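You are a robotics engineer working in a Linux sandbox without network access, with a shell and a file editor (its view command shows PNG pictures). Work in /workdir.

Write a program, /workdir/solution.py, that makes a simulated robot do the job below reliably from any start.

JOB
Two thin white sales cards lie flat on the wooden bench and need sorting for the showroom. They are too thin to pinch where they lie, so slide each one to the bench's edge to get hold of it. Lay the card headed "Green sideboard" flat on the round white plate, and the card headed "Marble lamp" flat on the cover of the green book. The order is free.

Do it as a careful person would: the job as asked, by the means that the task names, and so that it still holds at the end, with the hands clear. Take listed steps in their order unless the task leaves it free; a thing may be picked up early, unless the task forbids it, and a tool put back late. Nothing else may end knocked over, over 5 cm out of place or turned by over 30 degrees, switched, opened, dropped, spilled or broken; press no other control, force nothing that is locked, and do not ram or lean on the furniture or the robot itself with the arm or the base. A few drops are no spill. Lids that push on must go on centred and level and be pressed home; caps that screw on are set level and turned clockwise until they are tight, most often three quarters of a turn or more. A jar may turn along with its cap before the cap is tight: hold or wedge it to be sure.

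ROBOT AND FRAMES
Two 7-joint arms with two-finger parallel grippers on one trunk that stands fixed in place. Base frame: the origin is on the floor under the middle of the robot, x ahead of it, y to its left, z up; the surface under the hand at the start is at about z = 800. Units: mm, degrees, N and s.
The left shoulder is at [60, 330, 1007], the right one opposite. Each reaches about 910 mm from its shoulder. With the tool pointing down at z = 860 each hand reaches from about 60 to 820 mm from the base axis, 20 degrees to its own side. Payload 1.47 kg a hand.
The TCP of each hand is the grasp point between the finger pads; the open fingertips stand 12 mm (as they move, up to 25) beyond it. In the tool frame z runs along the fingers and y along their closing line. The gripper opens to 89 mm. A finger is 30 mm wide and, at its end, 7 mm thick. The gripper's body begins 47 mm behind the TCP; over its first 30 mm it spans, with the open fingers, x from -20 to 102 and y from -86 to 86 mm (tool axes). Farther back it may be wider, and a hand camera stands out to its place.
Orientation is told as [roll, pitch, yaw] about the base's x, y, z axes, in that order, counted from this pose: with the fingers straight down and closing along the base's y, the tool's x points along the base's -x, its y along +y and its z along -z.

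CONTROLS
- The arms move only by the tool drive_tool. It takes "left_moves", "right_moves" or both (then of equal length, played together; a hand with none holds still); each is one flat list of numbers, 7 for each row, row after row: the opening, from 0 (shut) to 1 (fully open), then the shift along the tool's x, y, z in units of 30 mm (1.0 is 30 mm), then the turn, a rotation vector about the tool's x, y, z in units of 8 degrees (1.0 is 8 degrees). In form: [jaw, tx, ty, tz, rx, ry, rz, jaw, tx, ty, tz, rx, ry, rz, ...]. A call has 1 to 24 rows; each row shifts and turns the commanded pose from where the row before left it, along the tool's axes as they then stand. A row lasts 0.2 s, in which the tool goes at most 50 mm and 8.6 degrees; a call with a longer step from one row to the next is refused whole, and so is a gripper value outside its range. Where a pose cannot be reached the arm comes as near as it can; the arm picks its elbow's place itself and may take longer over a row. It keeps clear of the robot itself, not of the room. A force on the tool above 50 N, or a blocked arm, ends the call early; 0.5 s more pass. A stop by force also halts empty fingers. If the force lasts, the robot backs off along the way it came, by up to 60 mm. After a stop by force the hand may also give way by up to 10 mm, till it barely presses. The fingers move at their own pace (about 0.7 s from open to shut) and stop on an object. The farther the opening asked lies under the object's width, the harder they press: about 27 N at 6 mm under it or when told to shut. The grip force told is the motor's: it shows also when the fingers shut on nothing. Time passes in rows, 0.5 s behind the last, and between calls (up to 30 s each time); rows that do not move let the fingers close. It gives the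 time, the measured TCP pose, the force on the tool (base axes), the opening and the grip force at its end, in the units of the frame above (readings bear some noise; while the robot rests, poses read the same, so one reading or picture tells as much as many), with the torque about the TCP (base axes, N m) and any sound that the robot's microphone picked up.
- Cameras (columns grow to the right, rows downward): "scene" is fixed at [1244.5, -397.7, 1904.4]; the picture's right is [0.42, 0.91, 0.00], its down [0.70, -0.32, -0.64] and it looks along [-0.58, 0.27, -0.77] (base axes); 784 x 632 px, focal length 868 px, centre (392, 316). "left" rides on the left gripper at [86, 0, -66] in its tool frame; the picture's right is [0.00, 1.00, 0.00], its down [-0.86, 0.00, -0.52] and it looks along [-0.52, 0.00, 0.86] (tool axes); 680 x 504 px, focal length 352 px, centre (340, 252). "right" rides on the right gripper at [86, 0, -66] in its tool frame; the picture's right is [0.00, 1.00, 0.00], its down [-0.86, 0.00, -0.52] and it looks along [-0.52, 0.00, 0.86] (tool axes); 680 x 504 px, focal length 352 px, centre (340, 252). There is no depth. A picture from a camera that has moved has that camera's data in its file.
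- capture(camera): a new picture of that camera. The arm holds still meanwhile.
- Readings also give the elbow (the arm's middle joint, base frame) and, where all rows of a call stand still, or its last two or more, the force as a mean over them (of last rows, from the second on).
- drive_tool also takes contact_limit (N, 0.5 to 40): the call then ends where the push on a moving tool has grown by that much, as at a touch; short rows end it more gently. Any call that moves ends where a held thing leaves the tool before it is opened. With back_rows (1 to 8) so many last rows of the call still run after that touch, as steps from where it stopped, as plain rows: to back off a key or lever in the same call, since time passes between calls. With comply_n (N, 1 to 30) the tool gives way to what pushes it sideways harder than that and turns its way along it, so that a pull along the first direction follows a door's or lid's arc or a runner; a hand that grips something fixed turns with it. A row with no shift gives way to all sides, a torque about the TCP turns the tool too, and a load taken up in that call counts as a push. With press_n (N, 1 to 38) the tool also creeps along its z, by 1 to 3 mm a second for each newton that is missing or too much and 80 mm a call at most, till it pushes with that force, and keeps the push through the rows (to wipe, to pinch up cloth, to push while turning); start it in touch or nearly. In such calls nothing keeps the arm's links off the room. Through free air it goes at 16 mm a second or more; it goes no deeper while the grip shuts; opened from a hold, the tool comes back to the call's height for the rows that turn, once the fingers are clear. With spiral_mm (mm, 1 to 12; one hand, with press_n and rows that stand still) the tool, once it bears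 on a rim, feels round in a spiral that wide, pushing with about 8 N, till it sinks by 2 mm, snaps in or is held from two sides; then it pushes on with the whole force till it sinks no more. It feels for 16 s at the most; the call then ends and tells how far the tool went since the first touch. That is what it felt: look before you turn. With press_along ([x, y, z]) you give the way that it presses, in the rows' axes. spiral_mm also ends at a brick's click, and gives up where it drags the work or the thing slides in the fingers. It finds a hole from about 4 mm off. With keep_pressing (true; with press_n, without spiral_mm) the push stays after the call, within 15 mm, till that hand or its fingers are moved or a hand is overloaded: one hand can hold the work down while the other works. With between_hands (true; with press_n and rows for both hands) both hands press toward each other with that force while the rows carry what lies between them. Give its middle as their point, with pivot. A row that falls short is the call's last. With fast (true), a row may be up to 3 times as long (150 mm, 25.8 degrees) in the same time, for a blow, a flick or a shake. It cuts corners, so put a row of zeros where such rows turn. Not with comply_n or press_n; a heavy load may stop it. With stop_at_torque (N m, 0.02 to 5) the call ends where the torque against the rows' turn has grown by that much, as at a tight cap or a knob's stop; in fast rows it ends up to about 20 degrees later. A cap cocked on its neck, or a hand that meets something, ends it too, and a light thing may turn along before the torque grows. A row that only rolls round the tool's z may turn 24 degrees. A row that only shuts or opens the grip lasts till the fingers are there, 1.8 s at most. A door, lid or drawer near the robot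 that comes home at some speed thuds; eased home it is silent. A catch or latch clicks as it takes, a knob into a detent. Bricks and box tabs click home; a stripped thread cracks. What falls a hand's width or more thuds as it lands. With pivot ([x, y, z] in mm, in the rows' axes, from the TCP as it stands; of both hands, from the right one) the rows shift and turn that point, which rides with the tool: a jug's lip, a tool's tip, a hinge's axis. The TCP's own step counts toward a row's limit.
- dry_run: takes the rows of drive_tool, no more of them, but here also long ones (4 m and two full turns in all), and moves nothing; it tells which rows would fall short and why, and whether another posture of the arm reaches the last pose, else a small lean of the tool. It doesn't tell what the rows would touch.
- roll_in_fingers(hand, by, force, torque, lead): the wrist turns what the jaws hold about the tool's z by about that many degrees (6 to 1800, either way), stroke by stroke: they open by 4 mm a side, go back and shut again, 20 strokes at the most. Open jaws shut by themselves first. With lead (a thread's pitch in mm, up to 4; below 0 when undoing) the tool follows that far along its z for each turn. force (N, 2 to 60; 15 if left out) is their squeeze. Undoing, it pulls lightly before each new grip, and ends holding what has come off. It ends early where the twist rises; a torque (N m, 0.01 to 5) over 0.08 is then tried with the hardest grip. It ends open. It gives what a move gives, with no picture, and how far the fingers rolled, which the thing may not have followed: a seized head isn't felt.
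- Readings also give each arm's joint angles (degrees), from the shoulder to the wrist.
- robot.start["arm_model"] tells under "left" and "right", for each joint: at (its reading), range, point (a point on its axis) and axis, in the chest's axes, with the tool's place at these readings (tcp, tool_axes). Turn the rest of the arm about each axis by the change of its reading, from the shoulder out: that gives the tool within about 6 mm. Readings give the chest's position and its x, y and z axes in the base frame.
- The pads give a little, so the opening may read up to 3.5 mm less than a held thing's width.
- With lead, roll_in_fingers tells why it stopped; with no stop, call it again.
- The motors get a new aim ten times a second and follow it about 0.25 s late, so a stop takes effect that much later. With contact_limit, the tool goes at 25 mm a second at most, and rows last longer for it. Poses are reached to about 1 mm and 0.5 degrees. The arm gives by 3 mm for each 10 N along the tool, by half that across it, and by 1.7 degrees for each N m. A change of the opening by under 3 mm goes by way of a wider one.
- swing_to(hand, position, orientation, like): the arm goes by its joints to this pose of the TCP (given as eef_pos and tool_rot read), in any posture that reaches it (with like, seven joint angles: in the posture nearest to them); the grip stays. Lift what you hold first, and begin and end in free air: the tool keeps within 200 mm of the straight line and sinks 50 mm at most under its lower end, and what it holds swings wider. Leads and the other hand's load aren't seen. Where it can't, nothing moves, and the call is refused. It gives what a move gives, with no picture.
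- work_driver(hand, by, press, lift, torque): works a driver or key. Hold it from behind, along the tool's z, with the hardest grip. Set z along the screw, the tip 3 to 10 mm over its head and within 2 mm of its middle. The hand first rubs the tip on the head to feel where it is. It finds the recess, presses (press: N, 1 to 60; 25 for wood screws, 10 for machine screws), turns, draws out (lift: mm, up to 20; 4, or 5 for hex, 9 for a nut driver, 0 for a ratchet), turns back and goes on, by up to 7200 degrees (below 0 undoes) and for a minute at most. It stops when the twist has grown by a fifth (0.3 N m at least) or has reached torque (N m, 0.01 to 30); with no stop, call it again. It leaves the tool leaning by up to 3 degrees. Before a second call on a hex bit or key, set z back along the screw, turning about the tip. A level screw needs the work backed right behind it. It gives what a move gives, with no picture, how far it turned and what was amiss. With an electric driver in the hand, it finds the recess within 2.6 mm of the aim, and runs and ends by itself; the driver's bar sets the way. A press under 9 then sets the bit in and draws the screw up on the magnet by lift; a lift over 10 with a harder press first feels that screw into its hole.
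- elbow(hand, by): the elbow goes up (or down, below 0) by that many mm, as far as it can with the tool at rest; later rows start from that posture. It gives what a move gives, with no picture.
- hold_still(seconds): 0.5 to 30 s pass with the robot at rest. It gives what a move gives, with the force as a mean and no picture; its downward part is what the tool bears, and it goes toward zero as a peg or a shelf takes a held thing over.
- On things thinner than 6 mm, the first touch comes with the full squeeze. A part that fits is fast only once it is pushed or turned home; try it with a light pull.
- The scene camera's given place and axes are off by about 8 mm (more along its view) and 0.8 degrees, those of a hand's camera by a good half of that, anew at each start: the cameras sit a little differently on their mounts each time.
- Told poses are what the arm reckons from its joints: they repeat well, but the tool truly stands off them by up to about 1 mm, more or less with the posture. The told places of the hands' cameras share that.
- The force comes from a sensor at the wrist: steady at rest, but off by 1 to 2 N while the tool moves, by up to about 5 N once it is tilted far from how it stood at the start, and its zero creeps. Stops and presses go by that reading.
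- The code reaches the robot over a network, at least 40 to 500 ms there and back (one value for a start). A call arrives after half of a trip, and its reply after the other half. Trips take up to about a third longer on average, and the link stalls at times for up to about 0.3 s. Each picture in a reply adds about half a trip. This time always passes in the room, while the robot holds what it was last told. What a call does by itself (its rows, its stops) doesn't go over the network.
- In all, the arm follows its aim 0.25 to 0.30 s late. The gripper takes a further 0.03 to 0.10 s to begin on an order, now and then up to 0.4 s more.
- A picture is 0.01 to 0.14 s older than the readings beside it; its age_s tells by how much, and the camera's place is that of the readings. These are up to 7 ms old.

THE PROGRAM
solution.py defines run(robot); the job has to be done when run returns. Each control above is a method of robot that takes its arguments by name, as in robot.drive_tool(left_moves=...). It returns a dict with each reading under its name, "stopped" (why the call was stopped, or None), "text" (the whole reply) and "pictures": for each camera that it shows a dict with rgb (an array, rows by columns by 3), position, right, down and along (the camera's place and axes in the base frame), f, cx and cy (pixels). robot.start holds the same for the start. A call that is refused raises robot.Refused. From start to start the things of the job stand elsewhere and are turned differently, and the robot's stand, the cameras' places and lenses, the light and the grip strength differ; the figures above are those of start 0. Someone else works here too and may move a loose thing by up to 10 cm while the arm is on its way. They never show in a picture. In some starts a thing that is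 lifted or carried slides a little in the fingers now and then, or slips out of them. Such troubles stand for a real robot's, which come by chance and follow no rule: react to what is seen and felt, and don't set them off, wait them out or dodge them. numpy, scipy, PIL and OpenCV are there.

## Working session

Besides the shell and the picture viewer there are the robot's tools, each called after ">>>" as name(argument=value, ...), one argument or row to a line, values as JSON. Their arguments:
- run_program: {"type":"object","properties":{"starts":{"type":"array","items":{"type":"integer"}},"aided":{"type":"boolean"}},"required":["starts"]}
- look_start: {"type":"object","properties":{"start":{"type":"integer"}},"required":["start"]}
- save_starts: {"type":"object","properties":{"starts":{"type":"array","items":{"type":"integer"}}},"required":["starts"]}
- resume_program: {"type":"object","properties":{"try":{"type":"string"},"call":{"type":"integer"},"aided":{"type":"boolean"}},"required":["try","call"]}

Start 0 reads:
time_s: 0.0
left_eef_pos: [367.3, 136.6, 1103.0]
left_tool_rot: [0.0, 0.0, -0.1]
left_wrist_force: [0.0, 0.0, 0.0]
left_wrist_torque: [0.0, 0.0, 0.0]
left_width: 88.8
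left_gripper_force: 0.0
left_joint angles: [60.9, -24.1, -22.1, 116.0, -8.9, 86.5, -139.0]
left_elbow: [41.0, 404.8, 1294.2]
right_eef_pos: [382.6, -260.7, 1059.5]
right_tool_rot: [0.0, -0.1, 0.0]
right_wrist_force: [0.0, 0.0, 0.0]
right_wrist_torque: [0.0, 0.0, 0.0]
right_width: 88.8
right_gripper_force: 0.1
right_joint angles: [72.8, -44.2, -41.6, 127.3, -27.6, 88.8, -139.1]
right_elbow: [41.1, -508.3, 1245.1]
chest position: [0.1, 0.0, 1007.0]
chest axes: [[1.0, -0.0002, 0.0], [0.0002, 1.0, 0.0], [0.0, 0.0, 1.0]]
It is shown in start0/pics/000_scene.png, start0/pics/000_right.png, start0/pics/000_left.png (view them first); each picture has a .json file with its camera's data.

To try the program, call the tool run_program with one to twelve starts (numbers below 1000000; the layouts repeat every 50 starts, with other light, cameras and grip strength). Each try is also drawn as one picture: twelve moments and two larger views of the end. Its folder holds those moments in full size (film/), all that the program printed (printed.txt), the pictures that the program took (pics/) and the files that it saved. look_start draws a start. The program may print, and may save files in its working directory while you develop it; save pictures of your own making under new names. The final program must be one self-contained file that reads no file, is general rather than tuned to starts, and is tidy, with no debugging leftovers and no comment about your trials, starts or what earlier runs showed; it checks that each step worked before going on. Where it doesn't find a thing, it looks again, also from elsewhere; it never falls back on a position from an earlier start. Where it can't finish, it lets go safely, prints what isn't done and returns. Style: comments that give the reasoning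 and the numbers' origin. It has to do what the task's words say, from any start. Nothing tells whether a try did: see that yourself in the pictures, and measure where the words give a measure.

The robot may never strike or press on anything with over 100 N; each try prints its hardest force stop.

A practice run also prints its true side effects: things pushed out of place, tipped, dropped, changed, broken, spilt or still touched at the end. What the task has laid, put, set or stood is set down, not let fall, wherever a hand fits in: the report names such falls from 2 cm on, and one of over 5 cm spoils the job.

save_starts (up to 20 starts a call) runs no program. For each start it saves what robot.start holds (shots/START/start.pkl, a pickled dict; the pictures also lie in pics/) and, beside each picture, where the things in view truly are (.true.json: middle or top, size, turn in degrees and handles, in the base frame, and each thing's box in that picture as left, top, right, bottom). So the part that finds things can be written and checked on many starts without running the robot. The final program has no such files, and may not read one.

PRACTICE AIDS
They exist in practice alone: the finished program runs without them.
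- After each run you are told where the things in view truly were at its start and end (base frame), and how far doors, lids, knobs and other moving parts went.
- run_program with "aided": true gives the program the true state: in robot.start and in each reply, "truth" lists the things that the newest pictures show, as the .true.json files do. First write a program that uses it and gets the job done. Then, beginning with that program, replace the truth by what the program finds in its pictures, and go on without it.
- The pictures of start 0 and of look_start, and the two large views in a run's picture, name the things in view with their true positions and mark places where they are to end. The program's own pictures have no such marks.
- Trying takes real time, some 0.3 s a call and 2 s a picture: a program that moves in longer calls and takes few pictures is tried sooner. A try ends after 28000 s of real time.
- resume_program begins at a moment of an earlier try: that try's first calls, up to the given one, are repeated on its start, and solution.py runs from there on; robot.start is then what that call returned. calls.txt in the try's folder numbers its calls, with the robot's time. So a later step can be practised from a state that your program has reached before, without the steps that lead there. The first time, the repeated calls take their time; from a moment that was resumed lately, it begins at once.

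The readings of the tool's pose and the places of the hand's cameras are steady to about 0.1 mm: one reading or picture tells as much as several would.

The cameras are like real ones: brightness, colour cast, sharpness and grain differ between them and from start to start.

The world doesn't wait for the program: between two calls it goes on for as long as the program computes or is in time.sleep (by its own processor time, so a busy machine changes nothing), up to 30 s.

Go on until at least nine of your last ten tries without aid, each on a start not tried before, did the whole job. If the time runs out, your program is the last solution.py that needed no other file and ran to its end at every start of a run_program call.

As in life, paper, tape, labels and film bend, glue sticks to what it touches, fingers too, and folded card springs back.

```bash
cd /workdir; ls -laR . | head -50; cat start0/pics/*.json; nproc; free -g; python3 -V
```

```text
.:
total 16
drwxr-xr-x  4 agent agent 4096 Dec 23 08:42 .
drwxr-xr-x 22 root  root  4096 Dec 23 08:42 ..
drwxr-xr-x  2 agent agent 4096 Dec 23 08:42 pics
drwxr-xr-x  3 agent agent 4096 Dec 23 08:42 start0

./pics:
total 8
drwxr-xr-x 2 agent agent 4096 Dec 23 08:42 .
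drwxr-xr-x 4 agent agent 4096 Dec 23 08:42 ..

./start0:
total 12
drwxr-xr-x 3 agent agent 4096 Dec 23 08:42 .
drwxr-xr-x 4 agent agent 4096 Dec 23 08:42 ..
drwxr-xr-x 2 agent agent 4096 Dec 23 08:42 pics

./start0/pics:
total 1348
drwxr-xr-x 2 agent agent   4096 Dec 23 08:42 .
drwxr-xr-x 3 agent agent   4096 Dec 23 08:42 ..
-rw-r--r-- 1 agent agent    194 Jan  1  1970 000_left.json
-rw-r--r-- 1 agent agent 426757 Jan  1  1970 000_left.png
-rw-r--r-- 1 agent agent    196 Jan  1  1970 000_right.json
-rw-r--r-- 1 agent agent 351422 Jan  1  1970 000_right.png
-rw-r--r-- 1 agent agent    195 Jan  1  1970 000_scene.json
-rw-r--r-- 1 agent agent 575320 Jan  1  1970 000_scene.png
{"position": [280.6, 137.4, 1169.2], "right": [0.0021, 1.0, -0.0023], "down": [0.8559, -0.0007, 0.5171], "along": [0.5171, -0.003, -0.8559], "f": 352.1, "cx": 340.0, "cy": 252.0, "age_s": 0.043}{"position": [296.7, -260.7, 1125.3], "right": [0.0019, 1.0, -0.0022], "down": [0.8553, -0.0005, 0.5181], "along": [0.5181, -0.0029, -0.8553], "f": 352.1, "cx": 340.0, "cy": 252.0, "age_s": 0.033}{"position": [1244.5, -397.7, 1904.4], "right": [0.4171, 0.9089, 0.0], "down": [0.6989, -0.3207, -0.6393], "along": [-0.581, 0.2666, -0.769], "f": 868.2, "cx": 392.0, "cy": 316.0, "age_s": 0.091}2
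               total        used        free      shared  buff/cache   available
Mem:               3           0           3           0           0           3
Swap:              0           0           0
Python 3.13.15
```

View /workdir/start0/pics/000_scene.png

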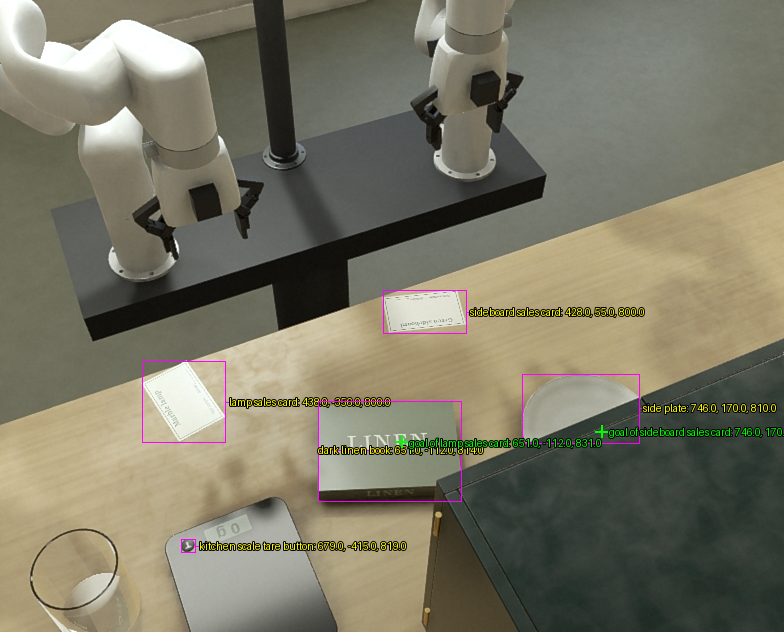

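View /workdir/start0/pics/000_right.png

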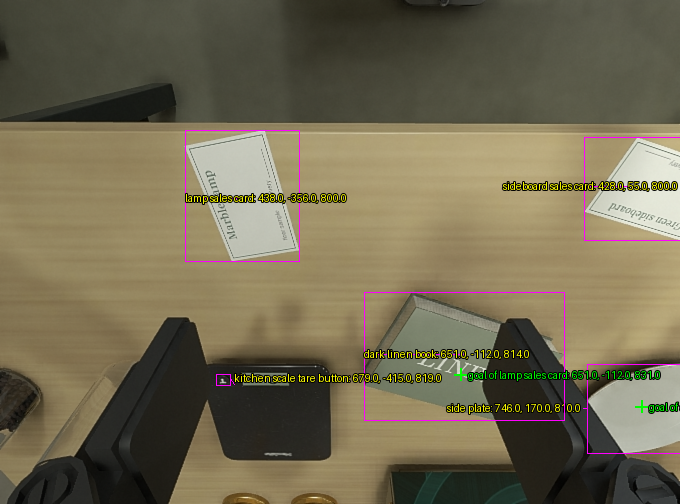

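View /workdir/start0/pics/000_left.png

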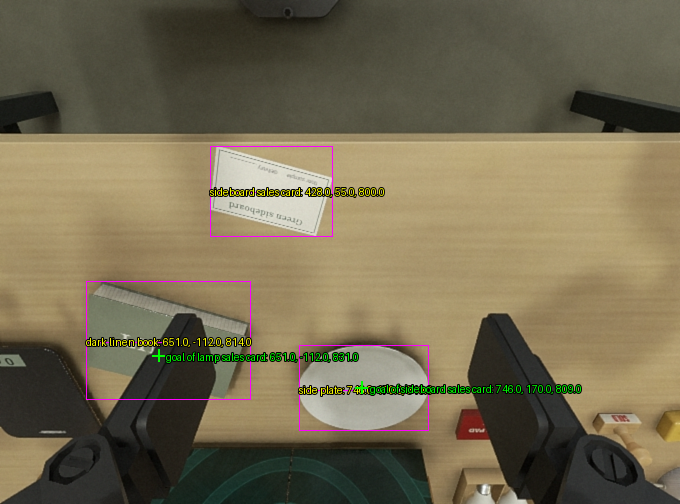

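>>> save_starts(
  starts=[0,1,2,3,4,5,6,7,8,9,10,11,12,13,14,15,16,17,18,19],
)

```text
shots/0: start.pkl, pics/000_scene.true.json, pics/000_right.true.json, pics/000_left.true.json
shots/1: start.pkl, pics/000_scene.true.json, pics/000_right.true.json, pics/000_left.true.json
shots/2: start.pkl, pics/000_scene.true.json, pics/000_right.true.json, pics/000_left.true.json
shots/3: start.pkl, pics/000_scene.true.json, pics/000_right.true.json, pics/000_left.true.json
shots/4: start.pkl, pics/000_scene.true.json, pics/000_right.true.json, pics/000_left.true.json
shots/5: start.pkl, pics/000_scene.true.json, pics/000_right.true.json, pics/000_left.true.json
shots/6: start.pkl, pics/000_scene.true.json, pics/000_right.true.json, pics/000_left.true.json
shots/7: start.pkl, pics/000_scene.true.json, pics/000_right.true.json, pics/000_left.true.json
shots/8: start.pkl, pics/000_scene.true.json, pics/000_right.true.json, pics/000_left.true.json
shots/9: start.pkl, pics/000_scene.true.json, pics/000_right.true.json, pics/000_left.true.json
shots/10: start.pkl, pics/000_scene.true.json, pics/000_right.true.json, pics/000_left.true.json
shots/11: start.pkl, pics/000_scene.true.json, pics/000_right.true.json, pics/000_left.true.json
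shots/12: start.pkl, pics/000_scene.true.json, pics/000_right.true.json, pics/000_left.true.json
shots/13: start.pkl, pics/000_scene.true.json, pics/000_right.true.json, pics/000_left.true.json
shots/14: start.pkl, pics/000_scene.true.json, pics/000_right.true.json, pics/000_left.true.json
shots/15: start.pkl, pics/000_scene.true.json, pics/000_right.true.json, pics/000_left.true.json
shots/16: start.pkl, pics/000_scene.true.json, pics/000_right.true.json, pics/000_left.true.json
shots/17: start.pkl, pics/000_scene.true.json, pics/000_right.true.json, pics/000_left.true.json
shots/18: start.pkl, pics/000_scene.true.json, pics/000_right.true.json, pics/000_left.true.json
shots/19: start.pkl, pics/000_scene.true.json, pics/000_right.true.json, pics/000_left.true.json
```

```bash
cd /workdir; ls shots/0 shots/0/pics; cat shots/0/pics/000_scene.true.json; echo; cat shots/0/pics/000_left.true.json; python3 -c "
import pickle
s=pickle.load(open('shots/0/start.pkl','rb'))
for k,v in s.items():
    if k=='pictures':
        for c,p in v.items(): print(c,{kk:(vv if kk!='rgb' else vv.shape) for kk,vv in p.items()})
    else: print(k,repr(v))
"; pip list 2>/dev/null; fc-list | head
```

```text
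shots/0:
pics
start.pkl

shots/0/pics:
000_left.json
000_left.png
000_left.true.json
000_right.json
000_right.png
000_right.true.json
000_scene.json
000_scene.png
000_scene.true.json
{"time_s": 0.0, "things": [{"name": "sideboard sales card", "centre": [428.0, 55.0, 800.0], "size": [127.0, 76.0, 0.0], "yaw": -106.0, "tilt": 0, "foot_top_z": [800.0, 800.0], "box": [383, 290, 466, 333]}, {"name": "side plate", "centre": [746.0, 170.0, 810.0], "size": [200.0, 197.0, 20.0], "yaw": -20.0, "tilt": 0, "foot_top_z": [800.0, 820.0], "box": [522, 374, 639, 443]}, {"name": "lamp sales card", "centre": [438.0, -356.0, 800.0], "size": [127.0, 76.0, 0.0], "yaw": -169.0, "tilt": 0, "foot_top_z": [800.0, 800.0], "box": [142, 361, 225, 442]}, {"name": "dark linen book", "centre": [651.0, -112.0, 814.0], "size": [200.0, 140.0, 28.0], "yaw": 68.0, "tilt": 0, "foot_top_z": [800.0, 828.0], "box": [318, 401, 461, 501]}, {"name": "kitchen scale tare button", "centre": [679.0, -415.0, 819.0], "handles": [[679.0, -415.0, 821.0]], "moves": "slides", "axis": [0.0, 0.0, -1.0], "now": -0.0, "shut_open": [0.0, 2.0], "box": [181, 539, 195, 552]}]}
{"time_s": 0.0, "things": [{"name": "sideboard sales card", "centre": [428.0, 55.0, 800.0], "size": [127.0, 76.0, 0.0], "yaw": -106.0, "tilt": 0, "foot_top_z": [800.0, 800.0], "box": [210, 146, 332, 236]}, {"name": "side plate", "centre": [746.0, 170.0, 810.0], "size": [200.0, 197.0, 20.0], "yaw": -20.0, "tilt": 0, "foot_top_z": [800.0, 820.0], "box": [299, 345, 428, 430]}, {"name": "lamp sales card", "centre": [438.0, -356.0, 800.0], "size": [127.0, 76.0, 0.0], "yaw": -169.0, "tilt": 0, "foot_top_z": [800.0, 800.0]}, {"name": "dark linen book", "centre": [651.0, -112.0, 814.0], "size": [200.0, 140.0, 28.0], "yaw": 68.0, "tilt": 0, "foot_top_z": [800.0, 828.0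], "box": [86, 281, 250, 399]}, {"name": "kitchen scale tare button", "centre": [679.0, -415.0, 819.0], "handles": [[679.0, -415.0, 821.0]], "moves": "slides", "axis": [0.0, 0.0, -1.0], "now": -0.0, "shut_open": [0.0, 2.0]}]}stopped None
text 'time_s: 0.0\nleft_eef_pos: [367.3, 136.6, 1103.0]\nleft_tool_rot: [0.0, 0.0, -0.1]\nleft_wrist_force: [0.0, 0.0, 0.0]\nleft_wrist_torque: [0.0, 0.0, 0.0]\nleft_width: 88.8\nleft_gripper_force: 0.0\nleft_joint angles: [60.9, -24.1, -22.1, 116.0, -8.9, 86.5, -139.0]\nleft_elbow: [41.0, 404.8, 1294.2]\nright_eef_pos: [382.6, -260.7, 1059.5]\nright_tool_rot: [0.0, -0.1, 0.0]\nright_wrist_force: [0.0, 0.0, 0.0]\nright_wrist_torque: [0.0, 0.0, 0.0]\nright_width: 88.8\nright_gripper_force: 0.1\nright_joint angles: [72.8, -44.2, -41.6, 127.3, -27.6, 88.8, -139.1]\nright_elbow: [41.1, -508.3, 1245.1]\nchest position: [0.1, 0.0, 1007.0]\nchest axes: [[1.0, -0.0002, 0.0], [0.0002, 1.0, 0.0], [0.0, 0.0, 1.0]]'
time_s 0.0
left_eef_pos [367.3, 136.6, 1103.0]
left_tool_rot [0.0, 0.0, -0.1]
left_wrist_force [0.0, 0.0, 0.0]
left_wrist_torque [0.0, 0.0, 0.0]
left_width 88.8
left_gripper_force 0.0
left_joint angles [60.9, -24.1, -22.1, 116.0, -8.9, 86.5, -139.0]
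left_elbow [41.0, 404.8, 1294.2]
right_eef_pos [382.6, -260.7, 1059.5]
right_tool_rot [0.0, -0.1, 0.0]
right_wrist_force [0.0, 0.0, 0.0]
right_wrist_torque [0.0, 0.0, 0.0]
right_width 88.8
right_gripper_force 0.1
right_joint angles [72.8, -44.2, -41.6, 127.3, -27.6, 88.8, -139.1]
right_elbow [41.1, -508.3, 1245.1]
chest position [0.1, 0.0, 1007.0]
chest axes [[1.0, -0.0002, 0.0], [0.0002, 1.0, 0.0], [0.0, 0.0, 1.0]]
scene {'position': array([1244.5, -397.7, 1904.4]), 'right': array([0.4171, 0.9089, 0.    ]), 'down': array([ 0.6989, -0.3207, -0.6393]), 'along': array([-0.581 ,  0.2666, -0.769 ]), 'f': 868.2, 'cx': 392.0, 'cy': 316.0, 'age_s': 0.091, 'rgb': (632, 784, 3)}
right {'position': array([ 296.7, -260.7, 1125.3]), 'right': array([ 0.0019,  1.    , -0.0022]), 'down': array([ 8.553e-01, -5.000e-04,  5.181e-01]), 'along': array([ 0.5181, -0.0029, -0.8553]), 'f': 352.1, 'cx': 340.0, 'cy': 252.0, 'age_s': 0.033, 'rgb': (504, 680, 3)}
left {'position': array([ 280.6,  137.4, 1169.2]), 'right': array([ 0.0021,  1.    , -0.0023]), 'down': array([ 8.559e-01, -7.000e-04,  5.171e-01]), 'along': array([ 0.5171, -0.003 , -0.8559]), 'f': 352.1, 'cx': 340.0, 'cy': 252.0, 'age_s': 0.043, 'rgb': (504, 680, 3)}
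arm_model {'left': {'at': [60.86, -24.08, -22.14, 116.03, -8.85, 86.49, -139.03], 'range': [[-175.0, 175.0], [-116.0, 118.0], [-175.0, 175.0], [-3.0, 181.0], [-175.0, 175.0], [-95.0, 178.0], [-175.0, 175.0]], 'point': [[60.0, 330.0, 0.0], [60.0, 330.0, 0.0], [1.8, 434.4, 267.5], [40.7, 405.3, 287.3], [309.9, 186.8, 342.9], [309.9, 186.8, 342.9], [367.3, 136.9, 245.9]], 'axis': [[0.0, 0.0, -1.0], [0.8735, 0.4869, 0.0], [0.1986, -0.3563, -0.913], [0.6415, 0.7515, -0.1537], [-0.7529, 0.6553, 0.0611], [0.6565, 0.7544, -0.0001], [0.0, 0.0002, 1.0]], 'slides': [False, False, False, False, False, False, False], 'tcp': [367.3, 136.8, 96.1], 'tool_axes': [[-1.0, 0.001, 0.0], [0.001, 1.0, -0.0002], [0.0, -0.0002, -1.0]]}, 'right': {'at': [72.82, -44.15, -41.63, 127.29, -27.63, 88.8, -139.07], 'range': [[-175.0, 175.0], [-116.0, 118.0], [-175.0, 175.0], [-3.0, 181.0], [-175.0, 175.0], [-95.0, 178.0], [-175.0, 175.0]], 'point': [[60.0, -330.0, 0.0], [60.0, -330.0, 0.0], [-0.3, -525.0, 210.2], [41.3, -508.4, 237.6], [324.7, -310.4, 299.3], [324.7, -310.4, 299.3], [382.2, -260.6, 202.3]], 'axis': [[0.0, 0.0, 1.0], [-0.9554, 0.2955, 0.0], [-0.2058, -0.6655, 0.7175], [-0.5733, 0.6762, 0.4627], [0.7557, 0.6547, -0.0204], [-0.6548, 0.7558, -0.0011], [0.0011, -0.0005, -1.0]], 'slides': [False, False, False, False, False, False, False], 'tcp': [382.4, -260.7, 52.5], 'tool_axes': [[-1.0, 0.0004, -0.0011], [0.0004, 1.0, -0.0005], [0.0011, -0.0005, -1.0]]}}bash: fc-list: command not found
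```

```bash
cd /workdir; mkdir -p dev; cat > dev/summ.py <<'E'
import pickle,json,sys,glob,os
for n in sorted(int(x) for x in os.listdir('shots')):
    s=pickle.load(open(f'shots/{n}/start.pkl','rb'))
    T={}
    for c in ('scene','left','right'):
        for t in json.load(open(f'shots/{n}/pics/000_{c}.true.json'))['things']: T[t['name']]=t
    print(n,'L',s['left_eef_pos'],s['left_tool_rot'],'R',s['right_eef_pos'],s['right_tool_rot'],s['chest position'], s['pictures']['scene']['position'], s['pictures']['left']['f'])
    for k,t in sorted(T.items()):
        print('     ',k,t['centre'],t.get('size'),t.get('yaw'),t.get('foot_top_z'))
E
python3 dev/summ.py
cat > dev/mont.py <<'E'
import pickle,sys,cv2,numpy as np
def mont(ns,out):
    rows=[]
    for n in ns:
        s=pickle.load(open(f'shots/{n}/start.pkl','rb'))
        ims=[]
        for c in ('scene','right','left'):
            im=s['pictures'][c]['rgb'][:,:,::-1].copy()
            h=420
            im=cv2.resize(im,(int(im.shape[1]*h/im.shape[0]),h),interpolation=cv2.INTER_AREA)
            cv2.putText(im,f'{n} {c}',(5,20),0,0.7,(0,0,255),2)
            ims.append(im)
        rows.append(np.hstack(ims))
    w=max(r.shape[1] for r in rows)
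    rows=[np.pad(r,((0,0),(0,w-r.shape[1]),(0,0))) for r in rows]
    cv2.imwrite(out,np.vstack(rows))
if __name__=='__main__':
    mont([int(a) for a in sys.argv[2:]],sys.argv[1])
E
python3 dev/mont.py dev/m1.jpg 1 2 3 4;python3 dev/mont.py dev/m2.jpg 5 6 7 8
```

```text
0 L [367.3, 136.6, 1103.0] [0.0, 0.0, -0.1] R [382.6, -260.7, 1059.5] [0.0, -0.1, 0.0] [0.1, 0.0, 1007.0] [1244.5 -397.7 1904.4] 352.1
      dark linen book [651.0, -112.0, 814.0] [200.0, 140.0, 28.0] 68.0 [800.0, 828.0]
      kitchen scale tare button [679.0, -415.0, 819.0] None None None
      lamp sales card [438.0, -356.0, 800.0] [127.0, 76.0, 0.0] -169.0 [800.0, 800.0]
      side plate [746.0, 170.0, 810.0] [200.0, 197.0, 20.0] -20.0 [800.0, 820.0]
      sideboard sales card [428.0, 55.0, 800.0] [127.0, 76.0, 0.0] -106.0 [800.0, 800.0]
1 L [344.0, 186.7, 1112.6] [0.1, 0.0, 0.0] R [435.0, -158.4, 1070.4] [0.0, -0.1, 0.0] [0.1, 0.0, 1007.1] [ 522.5  625.6 1572.3] 352.1
      dark linen book [639.0, -156.0, 814.0] [200.0, 140.0, 28.0] 48.0 [800.0, 828.0]
      kitchen scale tare button [629.0, -465.0, 819.0] None None None
      lamp sales card [396.0, -95.0, 800.0] [127.0, 76.0, 0.0] 29.0 [800.0, 800.0]
      right cabinet door [856.0, -115.0, 1000.0] None None None
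      side plate [615.0, 140.0, 810.0] [200.0, 197.0, 20.0] 115.0 [800.0, 820.0]
      sideboard sales card [375.0, 145.0, 800.0] [127.0, 76.0, 0.0] -99.0 [800.0, 800.0]
2 L [450.9, 453.7, 1060.5] [0.0, 0.1, 0.0] R [539.5, -47.0, 1025.3] [0.1, 0.0, 0.0] [-0.1, 0.1, 1007.2] [ 831.9  589.3 1640.9] 352.1
      dark linen book [630.0, -34.0, 814.0] [200.0, 140.0, 28.0] 175.0 [800.0, 828.0]
      ink pad [800.0, 460.0, 806.0] [106.0, 68.0, 13.0] -90.0 [800.0, 813.0]
      ink pad lid [799.0, 460.0, 814.0] None None None
      kitchen scale [665.0, -360.0, 809.0] [170.0, 220.0, 18.0] -90.0 [800.0, 818.0]
      kitchen scale tare button [579.0, -415.0, 819.0] None None None
      lamp sales card [420.0, -110.0, 800.0] [127.0, 76.0, 0.0] -115.0 [800.0, 800.0]
      left cabinet door [806.0, 165.0, 1000.0] None None None
      right cabinet door [806.0, -65.0, 1000.0] None None None
      rubber stamp [740.0, 605.0, 839.0] [62.0, 32.0, 79.0] -90.0 [800.0, 879.0]
      side plate [611.0, 421.0, 810.0] [200.0, 197.0, 20.0] 112.0 [800.0, 820.0]
      sideboard sales card [347.0, 320.0, 800.0] [127.0, 76.0, 0.0] 57.0 [800.0, 800.0]
      waxing sponge [595.0, 740.0, 816.0] None None None
3 L [398.7, 234.6, 1099.8] [0.0, -0.1, 0.0] R [457.2, -71.0, 1048.4] [0.0, 0.0, 0.0] [-0.0, -0.1, 1007.0] [ 744.9  656.8 1579.7] 352.1
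      dark linen book [652.0, 53.0, 814.0] [200.0, 140.0, 28.0] 110.0 [800.0, 828.0]
      kitchen scale tare button [629.0, -415.0, 819.0] None None None
      lamp sales card [416.0, -219.0, 800.0] [127.0, 76.0, 0.0] -107.0 [800.0, 800.0]
      right cabinet door [856.0, -65.0, 1000.0] None None None
      side plate [631.0, 327.0, 810.0] [200.0, 197.0, 20.0] -161.0 [800.0, 820.0]
      sideboard sales card [398.0, 193.0, 800.0] [127.0, 76.0, 0.0] -116.0 [800.0, 800.0]
4 L [426.4, 180.5, 1061.2] [0.0, 0.0, 0.0] R [447.1, -119.8, 1060.5] [0.2, -0.1, 0.0] [0.1, -0.1, 1007.0] [ 278.4  697.7 1441.2] 352.1
      dark linen book [583.0, -104.0, 814.0] [200.0, 140.0, 28.0] -21.0 [800.0, 828.0]
      kitchen scale [665.0, -410.0, 809.0] [170.0, 220.0, 18.0] -90.0 [800.0, 818.0]
      kitchen scale tare button [579.0, -465.0, 819.0] None None None
      lamp sales card [384.0, -127.0, 800.0] [127.0, 76.0, 0.0] -101.0 [800.0, 800.0]
      left cabinet door [806.0, 115.0, 1000.0] None None None
      right cabinet door [806.0, -115.0, 1000.0] None None None
      side plate [644.0, 169.0, 810.0] [200.0, 197.0, 20.0] -126.0 [800.0, 820.0]
      sideboard sales card [368.0, 138.0, 800.0] [127.0, 76.0, 0.0] 139.0 [800.0, 800.0]
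5 L [364.9, 142.1, 1101.8] [0.0, 0.0, 0.0] R [431.1, -168.2, 1066.4] [0.0, -0.1, 0.0] [-0.0, -0.2, 1007.1] [ 818.1  475.  1658.2] 352.1
      dark linen book [652.0, -150.0, 814.0] [200.0, 140.0, 28.0] -117.0 [800.0, 828.0]
      kitchen scale tare button [629.0, -465.0, 819.0] None None None
      lamp sales card [451.0, -191.0, 800.0] [127.0, 76.0, 0.0] -116.0 [800.0, 800.0]
      right cabinet door [856.0, -115.0, 1000.0] None None None
      side plate [625.0, 224.0, 810.0] [200.0, 197.0, 20.0] -155.0 [800.0, 820.0]
      sideboard sales card [403.0, 69.0, 800.0] [127.0, 76.0, 0.0] -58.0 [800.0, 800.0]
6 L [425.5, 181.0, 1073.7] [0.0, 0.0, -0.1] R [368.6, -132.0, 1082.9] [0.0, 0.0, 0.0] [-0.1, -0.2, 1006.8] [ 750.6  613.  1593.4] 352.1
      dark linen book [688.0, -116.0, 814.0] [200.0, 140.0, 28.0] 147.0 [800.0, 828.0]
      lamp sales card [474.0, -232.0, 800.0] [127.0, 76.0, 0.0] -117.0 [800.0, 800.0]
      left cabinet door [856.0, 164.0, 1000.0] None None None
      side plate [650.0, 262.0, 810.0] [200.0, 197.0, 20.0] 155.0 [800.0, 820.0]
      sideboard sales card [380.0, 295.0, 800.0] [127.0, 76.0, 0.0] 115.0 [800.0, 800.0]
7 L [446.1, 124.3, 1041.6] [0.0, 0.0, 0.0] R [492.9, -269.7, 1020.9] [0.1, 0.0, 0.0] [0.2, -0.1, 1006.9] [ 870.2 -648.3 1412.2] 352.1
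      dark linen book [731.0, -152.0, 814.0] [200.0, 140.0, 28.0] 16.0 [800.0, 828.0]
      kitchen scale [765.0, -460.0, 809.0] [170.0, 220.0, 18.0] -90.0 [800.0, 818.0]
      kitchen scale tare button [679.0, -515.0, 819.0] None None None
      lamp sales card [532.0, -183.0, 800.0] [127.0, 76.0, 0.0] 178.0 [800.0, 800.0]
      right cabinet door [906.0, -165.0, 1000.0] None None None
      side plate [740.0, 143.0, 810.0] [200.0, 197.0, 20.0] -27.0 [800.0, 820.0]
      sideboard sales card [454.0, 100.0, 800.0] [127.0, 76.0, 0.0] 21.0 [800.0, 800.0]
8 L [458.5, 206.8, 1062.1] [0.0, 0.0, 0.0] R [398.0, -235.8, 1056.0] [0.0, 0.0, -0.1] [0.1, -0.1, 1007.0] [ 891.8  243.7 1628.1] 352.1
      dark linen book [626.0, -88.0, 814.0] [200.0, 140.0, 28.0] -95.0 [800.0, 828.0]
      glass candle holder [610.0, -540.0, 865.0] [100.0, 100.0, 130.0] -90.0 [800.0, 930.0]
      ink pad [749.0, 414.0, 806.0] [106.0, 68.0, 13.0] -90.0 [800.0, 813.0]
      ink pad lid [748.0, 414.0, 814.0] None None None
      kitchen scale [665.0, -360.0, 809.0] [170.0, 220.0, 18.0] -90.0 [800.0, 818.0]
      kitchen scale tare button [579.0, -415.0, 819.0] None None None
      lamp sales card [426.0, -216.0, 800.0] [127.0, 76.0, 0.0] -167.0 [800.0, 800.0]
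      left cabinet door [806.0, 165.0, 1000.0] None None None
      right cabinet door [806.0, -65.0, 1000.0] None None None
      side plate [668.0, 194.0, 810.0] [200.0, 197.0, 20.0] -49.0 [800.0, 820.0]
      sideboard sales card [335.0, 0.0, 800.0] [127.0, 76.0, 0.0] -21.0 [800.0, 800.0]
9 L [409.8, 213.3, 1035.1] [0.1, 0.0, -0.1] R [451.4, -99.9, 1007.7] [-0.1, 0.0, 0.2] [-0.2, -0.1, 1006.9] [ 777.6 -368.6 1577.6] 352.1
      dark linen book [618.0, -38.0, 814.0] [200.0, 140.0, 28.0] -77.0 [800.0, 828.0]
      lamp sales card [407.0, -122.0, 800.0] [127.0, 76.0, 0.0] -91.0 [800.0, 800.0]
      left cabinet door [806.0, 65.0, 1000.0] None None None
      right cabinet door [806.0, -165.0, 1000.0] None None None
      side plate [559.0, 288.0, 810.0] [200.0, 197.0, 20.0] -95.0 [800.0, 820.0]
      sideboard sales card [333.0, 215.0, 800.0] [127.0, 76.0, 0.0] 108.0 [800.0, 800.0]
10 L [351.1, 173.5, 1101.9] [0.0, 0.0, -0.1] R [438.6, -147.4, 1028.7] [0.0, 0.1, 0.0] [-0.1, 0.0, 1007.0] [ 809.8 -632.9 1471.6] 352.1
      dark linen book [711.0, -157.0, 814.0] [200.0, 140.0, 28.0] 127.0 [800.0, 828.0]
      lamp sales card [505.0, -125.0, 800.0] [127.0, 76.0, 0.0] 128.0 [800.0, 800.0]
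      side plate [756.0, 120.0, 810.0] [200.0, 197.0, 20.0] 90.0 [800.0, 820.0]
      sideboard sales card [506.0, 222.0, 800.0] [127.0, 76.0, 0.0] 111.0 [800.0, 800.0]
11 L [441.9, 136.7, 1015.8] [0.0, 0.0, -0.1] R [423.0, -188.4, 1032.2] [0.0, 0.0, -0.1] [0.0, 0.0, 1007.0] [ 913.2 -403.9 1669.2] 352.1
      dark linen book [709.0, -187.0, 814.0] [200.0, 140.0, 28.0] 131.0 [800.0, 828.0]
      kitchen scale tare button [679.0, -465.0, 819.0] None None None
      lamp sales card [453.0, -192.0, 800.0] [127.0, 76.0, 0.0] 31.0 [800.0, 800.0]
      side plate [649.0, 219.0, 810.0] [200.0, 197.0, 20.0] -18.0 [800.0, 820.0]
      sideboard sales card [421.0, 156.0, 800.0] [127.0, 76.0, 0.0] -12.0 [800.0, 800.0]
12 L [403.6, 227.1, 1052.5] [0.1, 0.0, 0.1] R [443.9, -130.1, 1020.8] [0.0, 0.0, 0.0] [0.0, -0.0, 1007.1] [ 815.  -432.4 1507.7] 352.1
      dark linen book [658.0, -62.0, 814.0] [200.0, 140.0, 28.0] -177.0 [800.0, 828.0]
      kitchen scale [665.0, -360.0, 809.0] [170.0, 220.0, 18.0] -90.0 [800.0, 818.0]
      kitchen scale tare button [579.0, -415.0, 819.0] None None None
      lamp sales card [470.0, -16.0, 800.0] [127.0, 76.0, 0.0] 7.0 [800.0, 800.0]
      left cabinet door [806.0, 165.0, 1000.0] None None None
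      right cabinet door [806.0, -65.0, 1000.0] None None None
      side plate [672.0, 338.0, 810.0] [200.0, 197.0, 20.0] 0.0 [800.0, 820.0]
      sideboard sales card [417.0, 115.0, 800.0] [127.0, 76.0, 0.0] -142.0 [800.0, 800.0]
13 L [418.8, 198.6, 1042.6] [0.0, -0.1, 0.1] R [447.3, -119.7, 1042.9] [0.0, 0.0, 0.0] [-0.0, 0.1, 1007.0] [ 887.8  453.7 1665. ] 352.1
      dark linen book [693.0, -33.0, 814.0] [200.0, 140.0, 28.0] 19.0 [800.0, 828.0]
      kitchen scale tare button [679.0, -415.0, 819.0] None None None
      lamp sales card [450.0, -140.0, 800.0] [127.0, 76.0, 0.0] 26.0 [800.0, 800.0]
      side plate [642.0, 320.0, 810.0] [200.0, 197.0, 20.0] 147.0 [800.0, 820.0]
      sideboard sales card [432.0, 109.0, 800.0] [127.0, 76.0, 0.0] -6.0 [800.0, 800.0]
14 L [368.1, 133.3, 1105.7] [0.0, 0.0, -0.1] R [440.1, -142.2, 1016.2] [0.0, 0.0, 0.0] [0.2, -0.0, 1007.0] [ 623.6  696.7 1512.9] 352.1
      dark linen book [595.0, -128.0, 814.0] [200.0, 140.0, 28.0] 97.0 [800.0, 828.0]
      kitchen scale [715.0, -360.0, 809.0] [170.0, 220.0, 18.0] -90.0 [800.0, 818.0]
      kitchen scale tare button [629.0, -415.0, 819.0] None None None
      lamp sales card [453.0, -200.0, 800.0] [127.0, 76.0, 0.0] 98.0 [800.0, 800.0]
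      right cabinet door [856.0, -65.0, 1000.0] None None None
      side plate [573.0, 301.0, 810.0] [200.0, 197.0, 20.0] 14.0 [800.0, 820.0]
      sideboard sales card [477.0, 75.0, 800.0] [127.0, 76.0, 0.0] -9.0 [800.0, 800.0]
15 L [420.8, 192.2, 1056.0] [0.0, 0.0, 0.0] R [372.3, -120.6, 1073.9] [0.0, 0.0, 0.0] [0.1, -0.2, 1006.9] [ 808.  -507.9 1602.3] 352.1
      dark linen book [676.0, -191.0, 814.0] [200.0, 140.0, 28.0] 68.0 [800.0, 828.0]
      lamp sales card [457.0, -140.0, 800.0] [127.0, 76.0, 0.0] -49.0 [800.0, 800.0]
      left cabinet door [856.0, 114.0, 1000.0] None None None
      side plate [726.0, 224.0, 810.0] [200.0, 197.0, 20.0] 0.0 [800.0, 820.0]
      sideboard sales card [525.0, 115.0, 800.0] [127.0, 76.0, 0.0] -179.0 [800.0, 800.0]
16 L [406.3, 221.2, 1038.9] [0.0, 0.0, 0.0] R [429.6, -172.1, 1007.6] [-0.1, 0.0, -0.1] [0.0, 0.1, 1006.9] [ 839.   456.5 1656.6] 352.1
      dark linen book [571.0, -76.0, 814.0] [200.0, 140.0, 28.0] 165.0 [800.0, 828.0]
      ink pad lid [743.0, 410.0, 814.0] None None None
      kitchen scale [715.0, -410.0, 809.0] [170.0, 220.0, 18.0] -90.0 [800.0, 818.0]
      kitchen scale tare button [629.0, -465.0, 819.0] None None None
      lamp sales card [355.0, -160.0, 800.0] [127.0, 76.0, 0.0] 87.0 [800.0, 800.0]
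      right cabinet door [856.0, -115.0, 1000.0] None None None
      side plate [716.0, 196.0, 810.0] [200.0, 197.0, 20.0] 113.0 [800.0, 820.0]
      sideboard sales card [397.0, 174.0, 800.0] [127.0, 76.0, 0.0] 122.0 [800.0, 800.0]
17 L [415.4, 203.7, 1090.4] [0.0, 0.0, -0.1] R [438.9, -147.0, 1023.0] [0.0, -0.1, 0.0] [0.1, -0.1, 1007.0] [ 740.5 -425.  1606.8] 352.1
      dark linen book [605.0, -98.0, 814.0] [200.0, 140.0, 28.0] -41.0 [800.0, 828.0]
      kitchen scale [715.0, -360.0, 809.0] [170.0, 220.0, 18.0] -90.0 [800.0, 818.0]
      kitchen scale tare button [629.0, -415.0, 819.0] None None None
      lamp sales card [379.0, -197.0, 800.0] [127.0, 76.0, 0.0] 6.0 [800.0, 800.0]
      right cabinet door [856.0, -65.0, 1000.0] None None None
      side plate [635.0, 234.0, 810.0] [200.0, 197.0, 20.0] -88.0 [800.0, 820.0]
      sideboard sales card [416.0, 231.0, 800.0] [127.0, 76.0, 0.0] 38.0 [800.0, 800.0]
18 L [432.9, 164.7, 1024.6] [0.0, -0.1, 0.1] R [350.0, -175.9, 1114.0] [0.0, 0.0, 0.0] [0.0, 0.1, 1006.9] [ 825.2  392.9 1554.9] 352.1
      dark linen book [571.0, -227.0, 814.0] [200.0, 140.0, 28.0] -53.0 [800.0, 828.0]
      ink pad [749.0, 304.0, 806.0] [106.0, 68.0, 13.0] -90.0 [800.0, 813.0]
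      ink pad lid [748.0, 304.0, 814.0] None None None
      lamp sales card [321.0, -186.0, 800.0] [127.0, 76.0, 0.0] -136.0 [800.0, 800.0]
      left cabinet door [806.0, 65.0, 1000.0] None None None
      side plate [691.0, 88.0, 810.0] [200.0, 197.0, 20.0] 19.0 [800.0, 820.0]
      sideboard sales card [460.0, 153.0, 800.0] [127.0, 76.0, 0.0] -143.0 [800.0, 800.0]
19 L [429.0, 338.6, 1052.2] [0.2, 0.0, 0.0] R [382.3, -84.5, 1107.8] [0.0, 0.0, 0.0] [0.1, 0.0, 1007.0] [ 663.   578.5 1632.7] 352.1
      dark linen book [636.0, -80.0, 814.0] [200.0, 140.0, 28.0] -98.0 [800.0, 828.0]
      lamp sales card [428.0, 140.0, 800.0] [127.0, 76.0, 0.0] 161.0 [800.0, 800.0]
      left cabinet door [806.0, 165.0, 1000.0] None None None
      right cabinet door [806.0, -65.0, 1000.0] None None None
      side plate [712.0, 200.0, 810.0] [200.0, 197.0, 20.0] -90.0 [800.0, 820.0]
      sideboard sales card [518.0, 350.0, 800.0] [127.0, 76.0, 0.0] -21.0 [800.0, 800.0]
```

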